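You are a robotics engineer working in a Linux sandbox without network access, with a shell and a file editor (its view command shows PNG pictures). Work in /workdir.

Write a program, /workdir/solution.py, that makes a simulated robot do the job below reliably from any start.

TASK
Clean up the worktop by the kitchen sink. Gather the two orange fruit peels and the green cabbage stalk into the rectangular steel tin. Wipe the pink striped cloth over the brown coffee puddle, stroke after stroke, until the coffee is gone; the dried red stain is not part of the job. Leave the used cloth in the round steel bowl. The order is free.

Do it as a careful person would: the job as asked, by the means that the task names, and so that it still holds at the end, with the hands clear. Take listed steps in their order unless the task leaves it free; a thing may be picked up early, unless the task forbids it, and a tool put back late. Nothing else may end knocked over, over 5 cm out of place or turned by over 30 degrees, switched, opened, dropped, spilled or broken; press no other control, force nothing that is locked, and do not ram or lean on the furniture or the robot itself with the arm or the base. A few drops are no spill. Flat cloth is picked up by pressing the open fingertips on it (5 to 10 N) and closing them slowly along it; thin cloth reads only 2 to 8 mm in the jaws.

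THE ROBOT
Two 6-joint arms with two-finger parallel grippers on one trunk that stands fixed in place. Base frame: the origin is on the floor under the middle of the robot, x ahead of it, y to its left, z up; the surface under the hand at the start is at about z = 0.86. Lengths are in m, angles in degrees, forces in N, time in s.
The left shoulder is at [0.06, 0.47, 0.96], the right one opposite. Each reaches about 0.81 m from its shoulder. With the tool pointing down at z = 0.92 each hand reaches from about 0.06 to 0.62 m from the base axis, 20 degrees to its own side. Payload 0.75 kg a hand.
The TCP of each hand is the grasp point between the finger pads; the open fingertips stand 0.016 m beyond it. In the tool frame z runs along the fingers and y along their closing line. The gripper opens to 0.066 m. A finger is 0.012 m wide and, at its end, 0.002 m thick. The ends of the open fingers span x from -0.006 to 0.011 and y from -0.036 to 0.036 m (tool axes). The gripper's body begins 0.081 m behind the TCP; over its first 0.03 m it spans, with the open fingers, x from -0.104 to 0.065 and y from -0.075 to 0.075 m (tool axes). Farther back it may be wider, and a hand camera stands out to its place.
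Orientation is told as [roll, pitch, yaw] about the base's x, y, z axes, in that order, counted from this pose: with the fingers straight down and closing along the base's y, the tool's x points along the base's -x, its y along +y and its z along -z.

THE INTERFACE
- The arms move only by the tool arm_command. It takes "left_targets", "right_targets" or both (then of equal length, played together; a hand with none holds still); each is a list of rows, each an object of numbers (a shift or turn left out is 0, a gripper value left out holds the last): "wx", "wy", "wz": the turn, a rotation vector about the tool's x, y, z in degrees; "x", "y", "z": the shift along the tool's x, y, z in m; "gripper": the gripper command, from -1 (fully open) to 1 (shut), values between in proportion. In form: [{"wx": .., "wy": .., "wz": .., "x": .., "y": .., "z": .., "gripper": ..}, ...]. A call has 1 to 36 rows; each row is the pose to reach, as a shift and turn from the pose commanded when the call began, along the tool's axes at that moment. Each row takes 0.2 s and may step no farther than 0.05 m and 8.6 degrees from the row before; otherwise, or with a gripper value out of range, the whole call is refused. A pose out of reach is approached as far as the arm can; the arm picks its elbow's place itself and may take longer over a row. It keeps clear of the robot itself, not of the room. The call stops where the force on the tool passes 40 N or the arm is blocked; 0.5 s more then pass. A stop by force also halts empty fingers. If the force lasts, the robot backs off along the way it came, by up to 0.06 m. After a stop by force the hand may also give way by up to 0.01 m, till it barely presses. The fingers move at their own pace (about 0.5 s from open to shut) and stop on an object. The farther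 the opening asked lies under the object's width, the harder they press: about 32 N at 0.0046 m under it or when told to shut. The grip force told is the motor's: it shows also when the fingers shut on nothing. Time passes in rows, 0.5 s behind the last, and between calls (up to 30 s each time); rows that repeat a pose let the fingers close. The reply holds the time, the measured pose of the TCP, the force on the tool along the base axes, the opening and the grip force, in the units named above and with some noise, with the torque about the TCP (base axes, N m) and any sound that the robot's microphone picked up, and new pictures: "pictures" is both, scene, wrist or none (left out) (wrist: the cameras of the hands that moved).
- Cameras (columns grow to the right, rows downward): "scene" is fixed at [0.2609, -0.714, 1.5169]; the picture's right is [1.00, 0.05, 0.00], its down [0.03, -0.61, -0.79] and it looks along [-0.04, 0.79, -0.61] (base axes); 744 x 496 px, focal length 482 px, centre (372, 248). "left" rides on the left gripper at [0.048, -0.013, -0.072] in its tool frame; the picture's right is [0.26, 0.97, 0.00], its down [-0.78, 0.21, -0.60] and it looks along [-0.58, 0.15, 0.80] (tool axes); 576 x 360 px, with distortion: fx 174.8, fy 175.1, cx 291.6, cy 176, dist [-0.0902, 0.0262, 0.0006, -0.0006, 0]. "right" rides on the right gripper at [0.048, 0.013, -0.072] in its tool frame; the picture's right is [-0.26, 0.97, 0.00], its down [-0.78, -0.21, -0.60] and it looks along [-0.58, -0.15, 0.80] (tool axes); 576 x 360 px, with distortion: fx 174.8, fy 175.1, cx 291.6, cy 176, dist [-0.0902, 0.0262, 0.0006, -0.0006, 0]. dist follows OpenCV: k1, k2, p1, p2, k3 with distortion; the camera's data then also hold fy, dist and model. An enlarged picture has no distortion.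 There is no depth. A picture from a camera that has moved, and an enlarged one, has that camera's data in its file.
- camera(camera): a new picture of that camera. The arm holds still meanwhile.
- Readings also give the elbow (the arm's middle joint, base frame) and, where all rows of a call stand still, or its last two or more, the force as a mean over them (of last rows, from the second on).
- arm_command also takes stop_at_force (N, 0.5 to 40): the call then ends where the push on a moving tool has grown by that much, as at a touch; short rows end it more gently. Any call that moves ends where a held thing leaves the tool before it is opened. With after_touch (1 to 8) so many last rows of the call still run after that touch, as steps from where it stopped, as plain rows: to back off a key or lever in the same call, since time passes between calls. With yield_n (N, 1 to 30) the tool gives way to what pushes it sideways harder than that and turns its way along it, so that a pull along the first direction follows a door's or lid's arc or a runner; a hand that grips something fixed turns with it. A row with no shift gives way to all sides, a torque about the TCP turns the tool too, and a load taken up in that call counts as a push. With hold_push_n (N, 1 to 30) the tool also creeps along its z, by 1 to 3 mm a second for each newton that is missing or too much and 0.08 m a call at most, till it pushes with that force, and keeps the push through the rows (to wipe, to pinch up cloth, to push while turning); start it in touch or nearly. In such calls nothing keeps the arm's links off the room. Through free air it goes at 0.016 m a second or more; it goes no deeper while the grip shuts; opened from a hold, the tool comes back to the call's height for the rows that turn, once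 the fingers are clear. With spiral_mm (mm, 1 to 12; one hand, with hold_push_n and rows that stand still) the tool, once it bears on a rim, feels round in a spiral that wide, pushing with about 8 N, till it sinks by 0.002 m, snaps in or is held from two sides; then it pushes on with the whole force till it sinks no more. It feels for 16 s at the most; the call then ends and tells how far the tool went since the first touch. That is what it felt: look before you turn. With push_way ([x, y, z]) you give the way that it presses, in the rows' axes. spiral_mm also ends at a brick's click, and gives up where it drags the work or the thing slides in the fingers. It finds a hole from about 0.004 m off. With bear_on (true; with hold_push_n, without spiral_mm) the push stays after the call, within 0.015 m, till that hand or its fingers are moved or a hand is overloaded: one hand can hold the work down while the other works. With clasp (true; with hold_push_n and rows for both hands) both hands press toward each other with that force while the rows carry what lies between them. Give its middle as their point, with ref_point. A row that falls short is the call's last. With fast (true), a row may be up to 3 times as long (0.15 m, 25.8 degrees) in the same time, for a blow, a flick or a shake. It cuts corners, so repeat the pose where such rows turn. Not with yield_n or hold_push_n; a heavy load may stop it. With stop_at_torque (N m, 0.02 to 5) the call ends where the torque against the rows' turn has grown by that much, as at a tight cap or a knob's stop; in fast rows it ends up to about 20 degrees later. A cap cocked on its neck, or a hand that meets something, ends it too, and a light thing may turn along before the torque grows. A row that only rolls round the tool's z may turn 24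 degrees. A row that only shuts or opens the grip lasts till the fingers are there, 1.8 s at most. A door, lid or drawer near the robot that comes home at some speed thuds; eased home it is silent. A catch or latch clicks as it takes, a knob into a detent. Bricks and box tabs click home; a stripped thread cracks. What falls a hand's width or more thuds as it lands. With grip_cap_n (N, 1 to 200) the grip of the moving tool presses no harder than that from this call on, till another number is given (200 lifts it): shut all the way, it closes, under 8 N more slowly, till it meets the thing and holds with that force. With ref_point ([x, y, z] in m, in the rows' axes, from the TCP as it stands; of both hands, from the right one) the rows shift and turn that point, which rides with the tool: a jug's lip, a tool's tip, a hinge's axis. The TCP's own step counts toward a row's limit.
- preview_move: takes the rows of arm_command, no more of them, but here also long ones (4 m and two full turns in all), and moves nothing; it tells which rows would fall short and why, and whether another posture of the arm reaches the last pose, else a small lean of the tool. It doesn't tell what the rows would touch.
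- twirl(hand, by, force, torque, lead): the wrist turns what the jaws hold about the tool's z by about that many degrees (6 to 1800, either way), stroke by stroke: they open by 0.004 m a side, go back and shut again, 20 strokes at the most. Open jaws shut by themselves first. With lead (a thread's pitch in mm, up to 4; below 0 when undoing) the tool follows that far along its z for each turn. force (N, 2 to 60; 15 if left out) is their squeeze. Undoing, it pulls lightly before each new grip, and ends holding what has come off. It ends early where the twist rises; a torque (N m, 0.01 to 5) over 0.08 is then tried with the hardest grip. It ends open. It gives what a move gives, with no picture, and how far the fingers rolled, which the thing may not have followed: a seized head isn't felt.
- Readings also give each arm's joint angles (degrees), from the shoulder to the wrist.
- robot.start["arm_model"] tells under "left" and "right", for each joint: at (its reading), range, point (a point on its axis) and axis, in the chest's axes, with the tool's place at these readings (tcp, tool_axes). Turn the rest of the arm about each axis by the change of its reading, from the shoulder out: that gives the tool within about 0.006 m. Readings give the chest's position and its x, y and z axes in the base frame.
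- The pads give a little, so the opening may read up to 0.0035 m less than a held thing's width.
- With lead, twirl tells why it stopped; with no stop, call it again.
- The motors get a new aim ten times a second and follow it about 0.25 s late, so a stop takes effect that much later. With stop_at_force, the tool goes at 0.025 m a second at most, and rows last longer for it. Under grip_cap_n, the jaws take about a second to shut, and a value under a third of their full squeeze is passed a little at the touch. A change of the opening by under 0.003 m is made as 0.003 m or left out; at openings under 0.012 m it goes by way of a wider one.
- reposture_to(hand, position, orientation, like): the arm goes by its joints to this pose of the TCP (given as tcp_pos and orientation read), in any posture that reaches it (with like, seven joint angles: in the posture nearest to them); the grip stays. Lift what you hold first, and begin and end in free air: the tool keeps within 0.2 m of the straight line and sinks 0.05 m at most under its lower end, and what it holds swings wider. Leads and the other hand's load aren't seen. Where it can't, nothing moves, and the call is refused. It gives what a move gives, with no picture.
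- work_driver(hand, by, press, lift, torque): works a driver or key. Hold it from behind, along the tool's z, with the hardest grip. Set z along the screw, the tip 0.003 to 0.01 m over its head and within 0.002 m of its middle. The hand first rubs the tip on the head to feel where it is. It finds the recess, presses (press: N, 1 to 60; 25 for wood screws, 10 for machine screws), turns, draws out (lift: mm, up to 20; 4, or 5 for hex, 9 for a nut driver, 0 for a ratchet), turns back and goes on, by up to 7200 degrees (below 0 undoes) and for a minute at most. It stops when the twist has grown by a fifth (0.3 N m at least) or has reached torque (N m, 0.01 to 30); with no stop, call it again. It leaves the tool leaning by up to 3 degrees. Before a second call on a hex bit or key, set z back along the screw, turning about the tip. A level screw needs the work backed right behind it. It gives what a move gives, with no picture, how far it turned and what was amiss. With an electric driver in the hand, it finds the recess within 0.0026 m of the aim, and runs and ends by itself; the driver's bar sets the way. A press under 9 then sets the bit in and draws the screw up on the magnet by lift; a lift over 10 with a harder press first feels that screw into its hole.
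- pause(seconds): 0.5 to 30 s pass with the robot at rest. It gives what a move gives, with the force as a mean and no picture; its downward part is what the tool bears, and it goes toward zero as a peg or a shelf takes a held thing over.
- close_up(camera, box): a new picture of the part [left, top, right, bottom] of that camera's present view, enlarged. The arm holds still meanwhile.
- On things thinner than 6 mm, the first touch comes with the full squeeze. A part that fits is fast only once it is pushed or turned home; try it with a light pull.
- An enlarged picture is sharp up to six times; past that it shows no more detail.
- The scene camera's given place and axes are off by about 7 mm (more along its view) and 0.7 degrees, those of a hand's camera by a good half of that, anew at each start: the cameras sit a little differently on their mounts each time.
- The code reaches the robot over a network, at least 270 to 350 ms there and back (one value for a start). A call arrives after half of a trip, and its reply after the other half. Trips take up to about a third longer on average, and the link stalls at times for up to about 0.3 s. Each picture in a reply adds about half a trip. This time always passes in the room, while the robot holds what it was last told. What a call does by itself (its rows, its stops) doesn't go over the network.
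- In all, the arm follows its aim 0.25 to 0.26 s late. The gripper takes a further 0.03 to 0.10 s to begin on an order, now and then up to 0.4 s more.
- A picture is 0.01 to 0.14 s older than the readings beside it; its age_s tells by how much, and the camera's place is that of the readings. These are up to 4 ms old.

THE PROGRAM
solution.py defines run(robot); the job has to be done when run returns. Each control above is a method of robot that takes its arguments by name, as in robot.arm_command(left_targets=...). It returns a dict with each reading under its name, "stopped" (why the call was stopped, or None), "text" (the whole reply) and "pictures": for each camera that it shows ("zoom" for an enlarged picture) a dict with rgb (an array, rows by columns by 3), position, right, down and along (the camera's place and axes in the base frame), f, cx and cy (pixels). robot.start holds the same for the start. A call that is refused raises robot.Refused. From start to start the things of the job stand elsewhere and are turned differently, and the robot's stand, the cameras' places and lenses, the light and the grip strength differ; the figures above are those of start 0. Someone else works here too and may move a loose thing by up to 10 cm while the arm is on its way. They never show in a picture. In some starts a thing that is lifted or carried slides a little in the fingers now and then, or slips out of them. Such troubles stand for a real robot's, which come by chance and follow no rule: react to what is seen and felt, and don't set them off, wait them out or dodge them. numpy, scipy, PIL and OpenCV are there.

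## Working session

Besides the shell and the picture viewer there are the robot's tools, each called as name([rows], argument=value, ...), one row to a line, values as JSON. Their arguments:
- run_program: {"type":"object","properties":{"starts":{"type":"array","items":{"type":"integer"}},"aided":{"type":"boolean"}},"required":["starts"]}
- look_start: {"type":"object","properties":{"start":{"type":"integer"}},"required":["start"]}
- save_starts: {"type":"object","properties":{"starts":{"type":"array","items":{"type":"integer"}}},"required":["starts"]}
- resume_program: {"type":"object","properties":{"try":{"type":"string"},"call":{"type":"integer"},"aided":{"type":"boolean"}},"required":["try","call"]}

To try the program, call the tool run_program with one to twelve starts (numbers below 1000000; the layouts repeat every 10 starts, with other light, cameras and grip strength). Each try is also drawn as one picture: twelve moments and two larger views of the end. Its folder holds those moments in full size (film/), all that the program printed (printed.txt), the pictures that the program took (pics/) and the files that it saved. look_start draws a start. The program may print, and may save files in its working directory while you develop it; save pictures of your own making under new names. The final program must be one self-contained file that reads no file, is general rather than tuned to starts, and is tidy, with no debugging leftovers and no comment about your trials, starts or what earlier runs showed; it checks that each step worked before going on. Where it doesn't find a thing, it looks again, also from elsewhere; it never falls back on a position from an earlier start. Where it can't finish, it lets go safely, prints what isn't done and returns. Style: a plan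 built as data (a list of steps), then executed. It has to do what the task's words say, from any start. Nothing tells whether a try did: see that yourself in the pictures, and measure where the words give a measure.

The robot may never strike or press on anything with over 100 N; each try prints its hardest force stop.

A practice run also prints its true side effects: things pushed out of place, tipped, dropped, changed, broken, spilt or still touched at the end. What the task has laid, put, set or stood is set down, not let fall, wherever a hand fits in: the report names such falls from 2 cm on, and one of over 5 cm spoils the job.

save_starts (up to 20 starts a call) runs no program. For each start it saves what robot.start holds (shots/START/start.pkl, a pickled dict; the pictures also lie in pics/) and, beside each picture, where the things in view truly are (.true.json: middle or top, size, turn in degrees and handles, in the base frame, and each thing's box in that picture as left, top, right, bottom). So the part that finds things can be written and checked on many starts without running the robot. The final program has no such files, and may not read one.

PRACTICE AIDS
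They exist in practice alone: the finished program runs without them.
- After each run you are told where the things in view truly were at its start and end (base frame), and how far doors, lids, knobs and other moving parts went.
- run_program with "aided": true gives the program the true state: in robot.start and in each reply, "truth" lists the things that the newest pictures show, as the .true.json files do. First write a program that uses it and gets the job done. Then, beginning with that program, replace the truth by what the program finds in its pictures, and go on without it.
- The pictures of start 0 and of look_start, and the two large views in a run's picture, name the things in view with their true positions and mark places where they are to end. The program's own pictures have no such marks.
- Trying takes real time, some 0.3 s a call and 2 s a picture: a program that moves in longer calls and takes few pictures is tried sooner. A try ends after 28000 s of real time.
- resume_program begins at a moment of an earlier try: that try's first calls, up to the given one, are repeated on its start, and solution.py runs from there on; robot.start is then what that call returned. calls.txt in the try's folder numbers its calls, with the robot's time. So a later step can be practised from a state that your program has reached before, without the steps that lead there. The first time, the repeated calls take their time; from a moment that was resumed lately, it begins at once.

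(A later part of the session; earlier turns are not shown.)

run_program(starts=[63,73,83,62], aided=true)

```text
start 63: the program ran to its end; ended at 197 s after 96 calls; force stops 0; side effects: none; picture: runs/017_start63/film.png
truly, at the start (base frame, m): fruit peel middle [0.326, 0.056, 0.867], turned 122.0 degrees; steel loaf tin middle [0.398, 0.211, 0.89], turned -34.0 degrees; cabbage stalk middle [0.384, 0.054, 0.867], turned -90.0 degrees; fruit peel middle [0.458, 0.062, 0.867], turned -85.0 degrees; dish cloth middle [0.403, -0.253, 0.861], its own corners [[0.329, -0.173, 0.861], [0.324, -0.322, 0.862], [0.474, -0.33, 0.861], [0.478, -0.18, 0.862]], 100% lying open; scrap bowl middle [0.421, -0.086, 0.88], turned 1.0 degrees; UV steriliser start button middle [0.524, 0.11, 1.175], slid to -0.0 (shut 0.0, open 0.002); steriliser door middle [0.516, 0.226, 1.009], turned to 0.0 degrees (shut 0.0, open 100.0); food waste dryer start button middle [0.518, -0.28, 1.03], slid to -0.0 (shut 0.0, open 0.002); dishwasher program dial middle [0.306, -0.148, 0.737], turned to 0.0 degrees (shut 0.0, open 240.0); food waste dryer lid middle [0.648, -0.22, 1.124], turned to -0.0 degrees (shut 0.0, open 95.0); food waste dryer middle [0.65, -0.22, 0.97], turned -90.0 degrees; UV steriliser middle [0.665, 0.23, 1.035], turned -90.0 degrees
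truly, at the end (base frame, m): fruit peel middle [0.377, 0.184, 0.871], turned 146.0 degrees; steel loaf tin middle [0.398, 0.211, 0.89], turned -34.0 degrees; cabbage stalk middle [0.395, 0.211, 0.871], turned -51.0 degrees; fruit peel middle [0.383, 0.196, 0.885], turned -35.0 degrees; dish cloth middle [0.403, -0.253, 0.861], its own corners [[0.329, -0.173, 0.861], [0.324, -0.322, 0.862], [0.474, -0.33, 0.861], [0.478, -0.18, 0.862]], 100% lying open; scrap bowl middle [0.421, -0.086, 0.88], turned 1.0 degrees; steriliser door middle [0.516, 0.226, 1.009], turned to 0.0 degrees (shut 0.0, open 100.0); UV steriliser start button middle [0.524, 0.11, 1.175], slid to -0.0 (shut 0.0, open 0.002); food waste dryer start button middle [0.518, -0.28, 1.03], slid to -0.0 (shut 0.0, open 0.002); cutlery drawer middle [0.511, 0.311, 0.718], slid to 0.0 (shut 0.0, open 0.39); UV steriliser middle [0.665, 0.23, 1.035], turned -90.0 degrees; dial middle [0.48, 0.53, 0.908], turned to 0.0 degrees (shut 0.0, open 355.0); kitchen timer middle [0.48, 0.53, 0.877], turned -90.0 degrees; pepper mill middle [0.6, 0.5, 0.95], turned -90.0 degrees; dishwasher program dial middle [0.306, -0.148, 0.737], turned to 0.0 degrees (shut 0.0, open 240.0); food waste dryer lid middle [0.648, -0.22, 1.124], turned to -0.0 degrees (shut 0.0, open 95.0)
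truly, parts that move: UV steriliser start button slides from 0 (shut) to 2 (open) mm: -0 at the start, -0 to -0 on the way, -0 at the end; steriliser door turns from 0 (shut) to 100 (open) degrees: 0 at the start, 0 to 0 on the way, 0 at the end; food waste dryer start button slides from 0 (shut) to 2 (open) mm: -0 at the start, -0 to -0 on the way, -0 at the end; dishwasher program dial turns from 0 (shut) to 240 (open) degrees: 0 at the start, 0 to 0 on the way, 0 at the end; food waste dryer lid turns from 0 (shut) to 95 (open) degrees: -0 at the start, -0 to -0 on the way, -0 at the end; dishwasher start button slides from 0 (shut) to 2 (open) mm: -0 at the start, -0 to -0 on the way, -0 at the end; dial turns from 0 (shut) to 355 (open) degrees: 0 at the start, 0 to 0 on the way, 0 at the end; cutlery drawer slides from 0 (shut) to 390 (open) mm: 0 at the start, 0 to 0 on the way, 0 at the end
All done.
cpu 20 s

start 73: the program ran to its end; ended at 218 s after 102 calls; force stops 0; side effects: none; picture: runs/017_start73/film.png
truly, at the start (base frame, m): fruit peel middle [0.326, 0.056, 0.867], turned 122.0 degrees; steel loaf tin middle [0.398, 0.211, 0.89], turned -33.0 degrees; cabbage stalk middle [0.384, 0.054, 0.867], turned -90.0 degrees; fruit peel middle [0.458, 0.062, 0.867], turned -85.0 degrees; dish cloth middle [0.403, -0.253, 0.861], its own corners [[0.329, -0.173, 0.861], [0.324, -0.322, 0.862], [0.474, -0.33, 0.861], [0.478, -0.18, 0.862]], 100% lying open; scrap bowl middle [0.421, -0.086, 0.88], turned 2.0 degrees; food waste dryer start button middle [0.518, -0.28, 1.03], slid to -0.0 (shut 0.0, open 0.002); UV steriliser start button middle [0.523, 0.11, 1.175], slid to -0.0 (shut 0.0, open 0.002); steriliser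 door middle [0.516, 0.226, 1.009], turned to 0.0 degrees (shut 0.0, open 100.0); food waste dryer lid middle [0.648, -0.22, 1.124], turned to -0.0 degrees (shut 0.0, open 95.0); food waste dryer middle [0.65, -0.22, 0.97], turned -90.0 degrees; dishwasher program dial middle [0.306, -0.148, 0.737], turned to 0.0 degrees (shut 0.0, open 240.0); dishwasher start button middle [0.315, -0.426, 0.731], slid to -0.0 (shut 0.0, open 0.002); UV steriliser middle [0.665, 0.23, 1.035], turned -90.0 degrees
truly, at the end (base frame, m): fruit peel middle [0.376, 0.186, 0.871], turned 146.0 degrees; steel loaf tin middle [0.399, 0.211, 0.89], turned -34.0 degrees; cabbage stalk middle [0.408, 0.217, 0.871], turned -36.0 degrees; fruit peel middle [0.381, 0.187, 0.885], turned -35.0 degrees; dish cloth middle [0.403, -0.253, 0.861], its own corners [[0.329, -0.173, 0.861], [0.324, -0.322, 0.862], [0.474, -0.33, 0.861], [0.478, -0.18, 0.862]], 100% lying open; scrap bowl middle [0.421, -0.086, 0.88], turned 2.0 degrees; steriliser door middle [0.516, 0.226, 1.009], turned to 0.0 degrees (shut 0.0, open 100.0); UV steriliser start button middle [0.523, 0.11, 1.175], slid to -0.0 (shut 0.0, open 0.002); food waste dryer start button middle [0.518, -0.28, 1.03], slid to -0.0 (shut 0.0, open 0.002); cutlery drawer middle [0.511, 0.311, 0.718], slid to 0.0 (shut 0.0, open 0.39); UV steriliser middle [0.665, 0.23, 1.035], turned -90.0 degrees; dial middle [0.48, 0.53, 0.908], turned to 0.0 degrees (shut 0.0, open 355.0); kitchen timer middle [0.48, 0.53, 0.877], turned -90.0 degrees; pepper mill middle [0.6, 0.5, 0.95], turned -90.0 degrees; dishwasher program dial middle [0.306, -0.148, 0.737], turned to 0.0 degrees (shut 0.0, open 240.0); food waste dryer lid middle [0.648, -0.22, 1.124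], turned to -0.0 degrees (shut 0.0, open 95.0)
truly, parts that move: food waste dryer start button slides from 0 (shut) to 2 (open) mm: -0 at the start, -0 to -0 on the way, -0 at the end; UV steriliser start button slides from 0 (shut) to 2 (open) mm: -0 at the start, -0 to -0 on the way, -0 at the end; steriliser door turns from 0 (shut) to 100 (open) degrees: 0 at the start, 0 to 0 on the way, 0 at the end; food waste dryer lid turns from 0 (shut) to 95 (open) degrees: -0 at the start, -0 to -0 on the way, -0 at the end; dishwasher program dial turns from 0 (shut) to 240 (open) degrees: 0 at the start, 0 to 0 on the way, 0 at the end; dishwasher start button slides from 0 (shut) to 2 (open) mm: -0 at the start, -0 to -0 on the way, -0 at the end; cutlery drawer slides from 0 (shut) to 390 (open) mm: 0 at the start, 0 to 0 on the way, 0 at the end; utensil drawer slides from 0 (shut) to 390 (open) mm: 0 at the start, 0 to 0 on the way, 0 at the end
gather the second scrap: the tin does not seem to be where it was
All done.
cpu 20 s

start 83: the program ran to its end; ended at 188 s after 95 calls; force stops 0; side effects: none; picture: runs/017_start83/film.png
truly, at the start (base frame, m): fruit peel middle [0.326, 0.056, 0.867], turned 122.0 degrees; steel loaf tin middle [0.398, 0.211, 0.89], turned -33.0 degrees; cabbage stalk middle [0.384, 0.054, 0.867], turned -90.0 degrees; fruit peel middle [0.458, 0.062, 0.867], turned -85.0 degrees; dish cloth middle [0.403, -0.253, 0.861], its own corners [[0.329, -0.173, 0.861], [0.324, -0.322, 0.862], [0.474, -0.33, 0.861], [0.478, -0.18, 0.862]], 100% lying open; scrap bowl middle [0.421, -0.086, 0.88], turned 2.0 degrees; UV steriliser start button middle [0.523, 0.11, 1.175], slid to -0.0 (shut 0.0, open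 0.002); steriliser door middle [0.516, 0.226, 1.009], turned to 0.0 degrees (shut 0.0, open 100.0); food waste dryer start button middle [0.518, -0.28, 1.03], slid to -0.0 (shut 0.0, open 0.002); dishwasher program dial middle [0.306, -0.148, 0.737], turned to 0.0 degrees (shut 0.0, open 240.0); food waste dryer lid middle [0.648, -0.22, 1.124], turned to -0.0 degrees (shut 0.0, open 95.0); food waste dryer middle [0.65, -0.22, 0.97], turned -90.0 degrees; UV steriliser middle [0.665, 0.23, 1.035], turned -90.0 degrees
truly, at the end (base frame, m): fruit peel middle [0.374, 0.17, 0.871], turned 148.0 degrees; steel loaf tin middle [0.398, 0.211, 0.89], turned -33.0 degrees; cabbage stalk middle [0.395, 0.21, 0.871], turned -35.0 degrees; fruit peel middle [0.395, 0.208, 0.885], turned -35.0 degrees; dish cloth middle [0.403, -0.253, 0.861], its own corners [[0.329, -0.173, 0.861], [0.324, -0.322, 0.862], [0.474, -0.33, 0.861], [0.478, -0.18, 0.862]], 100% lying open; scrap bowl middle [0.421, -0.086, 0.88], turned 2.0 degrees; steriliser door middle [0.516, 0.226, 1.009], turned to 0.0 degrees (shut 0.0, open 100.0); UV steriliser start button middle [0.523, 0.11, 1.175], slid to -0.0 (shut 0.0, open 0.002); cutlery drawer middle [0.511, 0.311, 0.718], slid to 0.0 (shut 0.0, open 0.39); food waste dryer start button middle [0.518, -0.28, 1.03], slid to -0.0 (shut 0.0, open 0.002); UV steriliser middle [0.665, 0.23, 1.035], turned -90.0 degrees; dial middle [0.48, 0.53, 0.908], turned to 0.0 degrees (shut 0.0, open 355.0); kitchen timer middle [0.48, 0.53, 0.877], turned -90.0 degrees; pepper mill middle [0.6, 0.5, 0.95], turned -90.0 degrees; gas hob front left knob middle [0.415, 0.625, 0.88], turned to 0.0 degrees (shut 0.0, open 160.0); food waste dryer lid middle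 [0.648, -0.22, 1.124], turned to -0.0 degrees (shut 0.0, open 95.0)
truly, parts that move: UV steriliser start button slides from 0 (shut) to 2 (open) mm: -0 at the start, -0 to -0 on the way, -0 at the end; steriliser door turns from 0 (shut) to 100 (open) degrees: 0 at the start, 0 to 0 on the way, 0 at the end; food waste dryer start button slides from 0 (shut) to 2 (open) mm: -0 at the start, -0 to -0 on the way, -0 at the end; dishwasher program dial turns from 0 (shut) to 240 (open) degrees: 0 at the start, 0 to 0 on the way, 0 at the end; food waste dryer lid turns from 0 (shut) to 95 (open) degrees: -0 at the start, -0 to -0 on the way, -0 at the end; dishwasher start button slides from 0 (shut) to 2 (open) mm: -0 at the start, -0 to -0 on the way, -0 at the end; dial turns from 0 (shut) to 355 (open) degrees: 0 at the start, 0 to 0 on the way, 0 at the end; cutlery drawer slides from 0 (shut) to 390 (open) mm: 0 at the start, 0 to 0 on the way, 0 at the end
All done.
cpu 19 s

start 62: the program ran to its end; ended at 192 s after 92 calls; force stops 0; side effects: none; picture: runs/017_start62/film.png
truly, at the start (base frame, m): fruit peel middle [0.279, 0.099, 0.867], turned -90.0 degrees; steel loaf tin middle [0.341, 0.222, 0.89], turned -86.0 degrees; cabbage stalk middle [0.334, 0.104, 0.867], turned -90.0 degrees; fruit peel middle [0.402, 0.091, 0.867], turned 30.0 degrees; dish cloth middle [0.353, -0.203, 0.861], its own corners [[0.279, -0.123, 0.861], [0.274, -0.272, 0.862], [0.424, -0.28, 0.861], [0.428, -0.13, 0.862]], 100% lying open; scrap bowl middle [0.34, -0.03, 0.88], turned -90.0 degrees; food waste dryer start button middle [0.468, -0.23, 1.03], slid to -0.0 (shut 0.0, open 0.002); UV steriliser start button middle [0.474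, 0.16, 1.175], slid to -0.0 (shut 0.0, open 0.002); steriliser door middle [0.466, 0.276, 1.009], turned to 0.0 degrees (shut 0.0, open 100.0); food waste dryer lid middle [0.598, -0.17, 1.124], turned to -0.0 degrees (shut 0.0, open 95.0); food waste dryer middle [0.6, -0.17, 0.97], turned -90.0 degrees; UV steriliser middle [0.615, 0.28, 1.035], turned -90.0 degrees; dishwasher program dial middle [0.256, -0.098, 0.737], turned to 0.0 degrees (shut 0.0, open 240.0)
truly, at the end (base frame, m): fruit peel middle [0.287, 0.215, 0.871], turned -87.0 degrees; steel loaf tin middle [0.337, 0.221, 0.89], turned -85.0 degrees; cabbage stalk middle [0.375, 0.222, 0.871], turned -84.0 degrees; fruit peel middle [0.331, 0.216, 0.871], turned -88.0 degrees; dish cloth middle [0.353, -0.203, 0.861], its own corners [[0.279, -0.123, 0.861], [0.274, -0.272, 0.862], [0.424, -0.28, 0.861], [0.428, -0.13, 0.862]], 100% lying open; scrap bowl middle [0.34, -0.03, 0.88], turned -90.0 degrees; steriliser door middle [0.466, 0.276, 1.009], turned to 0.0 degrees (shut 0.0, open 100.0); UV steriliser start button middle [0.474, 0.16, 1.175], slid to -0.0 (shut 0.0, open 0.002); food waste dryer start button middle [0.468, -0.23, 1.03], slid to -0.0 (shut 0.0, open 0.002); UV steriliser middle [0.615, 0.28, 1.035], turned -90.0 degrees; cutlery drawer middle [0.461, 0.361, 0.718], slid to 0.0 (shut 0.0, open 0.39); dial middle [0.43, 0.58, 0.908], turned to 0.0 degrees (shut 0.0, open 355.0); kitchen timer middle [0.43, 0.58, 0.877], turned -90.0 degrees; dishwasher program dial middle [0.256, -0.098, 0.737], turned to 0.0 degrees (shut 0.0, open 240.0); food waste dryer lid middle [0.598, -0.17, 1.124], turned to -0.0 degrees (shut 0.0, open 95.0); drying bucket middle [0.6, -0.17, 1.04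], turned -90.0 degrees
truly, parts that move: food waste dryer start button slides from 0 (shut) to 2 (open) mm: -0 at the start, -0 to -0 on the way, -0 at the end; UV steriliser start button slides from 0 (shut) to 2 (open) mm: -0 at the start, -0 to -0 on the way, -0 at the end; steriliser door turns from 0 (shut) to 100 (open) degrees: 0 at the start, 0 to 0 on the way, 0 at the end; food waste dryer lid turns from 0 (shut) to 95 (open) degrees: -0 at the start, -0 to -0 on the way, -0 at the end; dishwasher program dial turns from 0 (shut) to 240 (open) degrees: 0 at the start, 0 to 0 on the way, 0 at the end; cutlery drawer slides from 0 (shut) to 390 (open) mm: 0 at the start, 0 to 0 on the way, 0 at the end; utensil drawer slides from 0 (shut) to 390 (open) mm: 0 at the start, 0 to 0 on the way, 0 at the end; dial turns from 0 (shut) to 355 (open) degrees: 0 at the start, 0 to 0 on the way, 0 at the end
All done.
cpu 17 s
```

```bash
cd /workdir && ls && wc -l src/*.py && cat dev/build.sh
```

```text
dev
pics
runs
shots
solution.py
src
start0
   59 src/10_geometry.py
   37 src/15_kin.py
  177 src/20_view.py
  271 src/30_find.py
  245 src/40_room.py
  200 src/50_arm.py
  421 src/60_job.py
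   43 src/90_run.py
 1453 total
#!/bin/sh
cd /workdir
if [ "$1" = final ]; then cat src/*.py > solution.py; else cat src/*.py $@ dev/debug.py > solution.py; fi
python -m pyflakes solution.py 2>/dev/null; python -c "import ast;ast.parse(open('solution.py').read())"
```

```bash
cd /workdir && cat src/10_geometry.py src/15_kin.py src/20_view.py
```

```text
"""Cleans the worktop: scraps into the tin, coffee wiped up, cloth into the bowl.

The left hand gathers the scraps and the right hand works the cloth. Each hand finds its
things with its own camera, just before it acts, and checks what came of each act.
"""
from copy import copy
from dataclasses import dataclass, replace
from functools import lru_cache
from itertools import product
from typing import Callable

import cv2
import numpy as np
from scipy.ndimage import map_coordinates
from scipy.optimize import minimize
from scipy.spatial.transform import Rotation

# Sizes of the things and of the hand, in metres.
TOP = 0.86                                   # nominal height of the worktop
SCRAP = np.array([0.058, 0.031, 0.014])      # length, width, height
TIN = np.array([0.160, 0.075, 0.060])
BOWL_RADIUS, BOWL_HEIGHT = 0.078, 0.041
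CLOTH_SIDE = 0.15
TIP = 0.016                                  # from the TCP to the fingertips
OPEN = 0.066
CARRY = TOP + 0.125                          # the TCP's height on its way, well above the rims

UP = np.array([0.0, 0.0, 1.0])
FINGERS_DOWN = np.diag([-1.0, 1.0, -1.0])


# ---------------------------------------------------------------- geometry

def turn(axes, angles):
    return Rotation.from_euler(axes, angles, degrees=True).as_matrix()


@lru_cache(maxsize=4096)
def hand_turn(yaw, lean, roll):
    """Tool axes for a yaw, a lean about the closing line and a roll across it (degrees)."""
    return turn('ZYX', [yaw, lean, roll]) @ FINGERS_DOWN


def heading(angle):
    return np.array([np.cos(np.radians(angle)), np.sin(np.radians(angle))])


def wrap(angle, period=360.0):
    return (angle + period / 2) % period - period / 2


def at(xy, z):
    return np.array([xy[0], xy[1], z])


def norm(v):
    return float(np.linalg.norm(v))


class Chain:
    """The arm's joints, from the model that the robot gives at the start."""

    def __init__(self, model, chest, chest_axes):
        self.used = [k for k, axis in enumerate(model['axis']) if norm(axis) > 0.5]
        chest_axes = np.array(chest_axes).T
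        self.rest = np.radians(model['at'])[self.used]
        self.range = np.radians(model['range'])[self.used]
        self.axes = np.array(model['axis'])[self.used] @ chest_axes.T
        self.points = np.array(model['point'])[self.used] @ chest_axes.T + chest
        self.tcp = chest_axes @ model['tcp'] + chest
        self.tool = chest_axes @ np.array(model['tool_axes']).T

    def forward(self, joints):
        """The TCP, the tool's axes and the Jacobian at these joint angles (radians)."""
        steps = Rotation.from_rotvec(self.axes * (joints - self.rest)[:, None]).as_matrix()
        turned, shift, axes, points = np.eye(3), np.zeros(3), [], []
        for step, axis, point in zip(steps, self.axes, self.points):
            axes.append(turned @ axis)
            points.append(turned @ point + shift)
            turned = turned @ step
            shift = points[-1] - turned @ point
        tcp = turned @ self.tcp + shift
        return tcp, turned @ self.tool, np.vstack([np.cross(axes, tcp - np.array(points)).T, np.array(axes).T])

    def solve(self, position, tool, joints):
        """Joint angles for a pose, found from the given ones on; None if it is out of reach."""
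        for _ in range(25):
            tcp, axes, jacobian = self.forward(joints)
            miss = np.r_[position - tcp, Rotation.from_matrix(tool @ axes.T).as_rotvec()]
            if norm(miss) < 1e-4:
                return joints
            step = jacobian.T @ np.linalg.solve(jacobian @ jacobian.T + 1e-5 * np.eye(6), miss)
            joints = joints + step * min(1.0, 0.4 / np.abs(step).max())
        return None


# ---------------------------------------------------------------- pictures

@dataclass
class Map:
    """A picture laid onto a level plane: rows run along x, columns along y."""
    rgb: np.ndarray
    seen: np.ndarray
    corner: np.ndarray
    step: float

    def to_xy(self, cells):
        return self.corner + np.asarray(cells) * self.step

    def to_cells(self, xy):
        return (np.asarray(xy) - self.corner) / self.step

    def grid(self):
        return self.to_xy(np.moveaxis(np.indices(self.seen.shape), 0, -1))


class View:
    """A hand camera's picture, with the fingers masked."""

    def __init__(self, picture, tcp, tool, gap):
        self.picture, self.rgb = picture, picture['rgb']
        self.tcp, self.tool = tcp, tool
        self.eye = np.array(picture['position'])
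        self.axes = np.array([picture[k] for k in ('right', 'down', 'along')]).T
        self.white = np.array([160.0, 160.0, 160.0])
        self.clear = self.past_fingers(gap, margin=0.005)

    def as_from(self, tcp, tool):
        """The same picture, taken to have been made with the hand there."""
        other, swing = copy(self), tool @ self.tool.T
        other.tcp, other.tool = tcp, tool
        other.axes, other.eye = swing @ self.axes, tcp + swing @ (self.eye - self.tcp)
        return other

    def project(self, points):
        """Pixels of points in the base frame; those behind the lens land far outside."""
        c = (np.asarray(points) - self.eye) @ self.axes
        depth = np.maximum(c[..., 2], 1e-3)
        x, y = np.clip(c[..., 0] / depth, -4, 4), np.clip(c[..., 1] / depth, -4, 4)
        k1, k2, p1, p2, k3 = self.picture.get('dist', np.zeros(5))
        r = x * x + y * y
        radial = 1 + r * (k1 + r * (k2 + r * k3))
        u = x * radial + 2 * p1 * x * y + p2 * (r + 2 * x * x)
        v = y * radial + p1 * (r + 2 * y * y) + 2 * p2 * x * y
        p = self.picture
        return np.stack([p['f'] * u + p['cx'], p.get('fy', p['f']) * v + p['cy']], -1)

    def past_fingers(self, gap, margin):
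        """The pixels that the fingers leave free: all but the dark ones near their outline."""
        near = np.zeros(self.rgb.shape[:2], np.uint8)
        for side in (-1, 1):
            outline = finger_points(gap, side, margin)
            pixels = self.project(self.tcp + outline @ self.tool.T).clip(-3000, 3000)
            cv2.fillConvexPoly(near, cv2.convexHull(pixels.astype(np.int32)), 1)
        dark = cv2.blur(self.rgb.max(2), (3, 3)) < 75
        fingers = cv2.morphologyEx((dark & (near > 0)).astype(np.uint8), cv2.MORPH_CLOSE, np.ones((9, 9)))
        return cv2.dilate(fingers, np.ones((5, 5))) == 0

    def sample(self, points):
        """The colours at a grid of points in the base frame, and which of them are in sight."""
        pixels = self.project(points).clip(-9, 3000).astype(np.float32)
        rgb = cv2.remap(self.rgb.astype(np.float32), pixels, None, cv2.INTER_LINEAR,
                        borderMode=cv2.BORDER_REPLICATE)
        seen = cv2.remap(self.clear.astype(np.uint8), pixels, None, cv2.INTER_NEAREST) > 0
        return (rgb + 1) / self.white, seen

    def map(self, z, low, high, step=0.001):
        low = np.asarray(low, float)
        shape = np.ceil((np.asarray(high) - low) / step).astype(int)
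        xy = low + np.moveaxis(np.indices(shape), 0, -1) * step
        return Map(*self.sample(np.dstack([xy, np.full(shape, z)])), low, step)

    def balance(self, z, low, high):
        """Takes the bare worktop within these bounds as white."""
        top = self.map(z, low, high, 0.004)
        rgb = top.rgb[top.seen] * self.white
        rgb = rgb[(rgb.min(1) > 0.7 * rgb.max(1)) & (rgb.min(1) > 50)]
        if len(rgb) > 50:
            rgb = rgb[rgb.sum(1) >= np.percentile(rgb.sum(1), 30)]
            self.white = np.median(rgb / rgb.mean(1, keepdims=True), 0) * np.median(rgb)


def finger_points(gap, side, margin=0.0):
    """Points along the edges of one finger, in the tool frame."""
    points = []
    for rise in np.linspace(-margin, 0.088, 12):
        part = np.clip(rise / 0.063, 0, 1)
        across = (-0.006 - 0.024 * part - margin, 0.010 + 0.017 * part + margin)
        outward = (0.006 * part - margin, 0.003 + 0.025 * part + margin)
        points += [(x, side * (gap / 2 + y), TIP - rise) for x in across for y in outward]
    return np.array(points)


TIP_STEP = 0.0004
TIP_GRID = np.moveaxis(np.mgrid[-0.02:0.03:TIP_STEP, -0.06:0.06:TIP_STEP, TIP:1][..., 0], 0, -1)


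def fingertip_map(view):
    """The picture's brightness, laid onto the plane of the fingertips."""
    return view.sample(view.tcp + TIP_GRID @ view.tool.T)[0].max(2)


def camera_shift(view, brightness):
    """How far the camera sits off its given place, in the tool frame, judged by the corners
    of the open fingertips in a fingertip map. None if they don't stand out."""
    reach = 22
    x, y = np.mgrid[-reach:reach + 1, -reach:reach + 1]
    inward = np.minimum(-y, (0.42 * y - x) / 1.08)
    wedge = (np.tanh(inward) * (np.abs(inward) < 7)).astype(np.float32)
    wedge /= np.where(wedge > 0, wedge[wedge > 0].sum(), -wedge[wedge < 0].sum())
    dark = np.clip((0.7 - brightness) / 0.3, 0, 1).astype(np.float32)
    corners = []
    for side in (-1, 1):
        match = cv2.filter2D(dark, -1, wedge[:, ::-side]) * (TIP_GRID[..., 1] * side > 0.018)
        corners.append(TIP_GRID[np.unravel_index(match.argmax(), match.shape)])
        if match.max() < 0.6:
            return None
    across, eye = corners[1] - corners[0], view.tool.T @ (view.eye - view.tcp)
    shift = (0.008, 0, TIP) - (np.mean(corners, 0) - eye) * OPEN / across[1] - eye
    return shift if abs(across[0]) < 0.0025 and norm(shift) < 0.03 else None


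def straight_edges(view):
    """The straight edges in a picture: the normals of their planes of sight, and their lengths."""
    p, scale = view.picture, 1.3
    height, width = view.rgb.shape[:2]
    lens = np.array([[p['f'], 0, p['cx']], [0, p.get('fy', p['f']), p['cy']], [0, 0, 1]])
    size = int(width * scale * 1.04), int(height * scale * 1.1)
    flat = np.array([[p['f'] * scale, 0, size[0] / 2], [0, p['f'] * scale, size[1] / 2], [0, 0, 1]])
    lookup = cv2.initUndistortRectifyMap(lens, np.array(p['dist']), None, flat, size, cv2.CV_32FC1)
    grey = cv2.cvtColor(view.rgb, cv2.COLOR_RGB2GRAY)
    grey = cv2.GaussianBlur(cv2.remap(grey, *lookup, cv2.INTER_CUBIC, borderMode=cv2.BORDER_REPLICATE), (0, 0), 1.0)
    cloth = cv2.dilate(is_pink(cv2.blur(view.rgb, (3, 3)) / view.white).astype(np.uint8), np.ones((9, 9)))
    usable = cv2.remap((view.clear & (cloth == 0)).astype(np.uint8), *lookup, cv2.INTER_NEAREST)
    usable = cv2.erode(usable, np.ones((3, 3)), borderValue=0)
    found = cv2.createLineSegmentDetector(cv2.LSD_REFINE_STD, 1.0, 0.9).detect(
        (255 * (grey / 255.0) ** 0.7).astype(np.uint8))[0]
    ends = np.zeros((0, 2, 2)) if found is None else found.reshape(-1, 2, 2)
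    length = np.linalg.norm(ends[:, 0] - ends[:, 1], axis=1)
    middle = np.clip(ends.mean(1), 0, np.array(size) - 1).astype(int)
    keep = (length > 18) & (usable[middle[:, 1], middle[:, 0]] > 0)
    rays = np.dstack([ends[keep], np.ones((keep.sum(), 2))]) @ np.linalg.inv(flat).T
    normals = np.cross(rays[:, 0], rays[:, 1])
    return normals / np.linalg.norm(normals, axis=1, keepdims=True) @ view.axes.T, length[keep]


def squaring_turn(view, spread=0.044):
    """The small turn (about spread radians) that sets the kitchen's edges square and upright."""
    normals, length = straight_edges(view)
    prior = np.eye(3) / spread ** 2

    def votes(turns, width):
        miss = np.abs(Rotation.from_rotvec(turns).as_matrix() @ normals.T).min(1)
        return np.exp(-(miss / width) ** 2) @ np.minimum(length, 120) - 15 * np.sum(turns @ prior * turns, 1)

    def refine(guess):
        for slack in (2, 2, 2, 1, 1, 1, 1, 1):
            turned = normals @ Rotation.from_rotvec(guess).as_matrix().T
            axis = np.abs(turned).argmin(1)
            miss = turned[np.arange(len(turned)), axis]
            slope = np.cross(turned, np.eye(3)[axis])
            sigma = slack * (0.003 + 0.25 / length)
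            weight = 1 / sigma ** 2 / (1 + (miss / (1.5 * sigma)) ** 2) ** 2
            guess = guess - np.linalg.solve((slope.T * weight) @ slope + prior,
                                            slope.T @ (weight * miss) + prior @ guess)
        return guess

    trials = np.array(list(product(np.linspace(-3, 3, 21), repeat=3))) * spread
    leading = trials[np.argsort(-votes(trials, max(0.008, 0.3 * spread)))[:40]]
    refined = np.array([refine(guess) for guess in leading])
    return refined[np.argmax(votes(refined, 0.009))]
```

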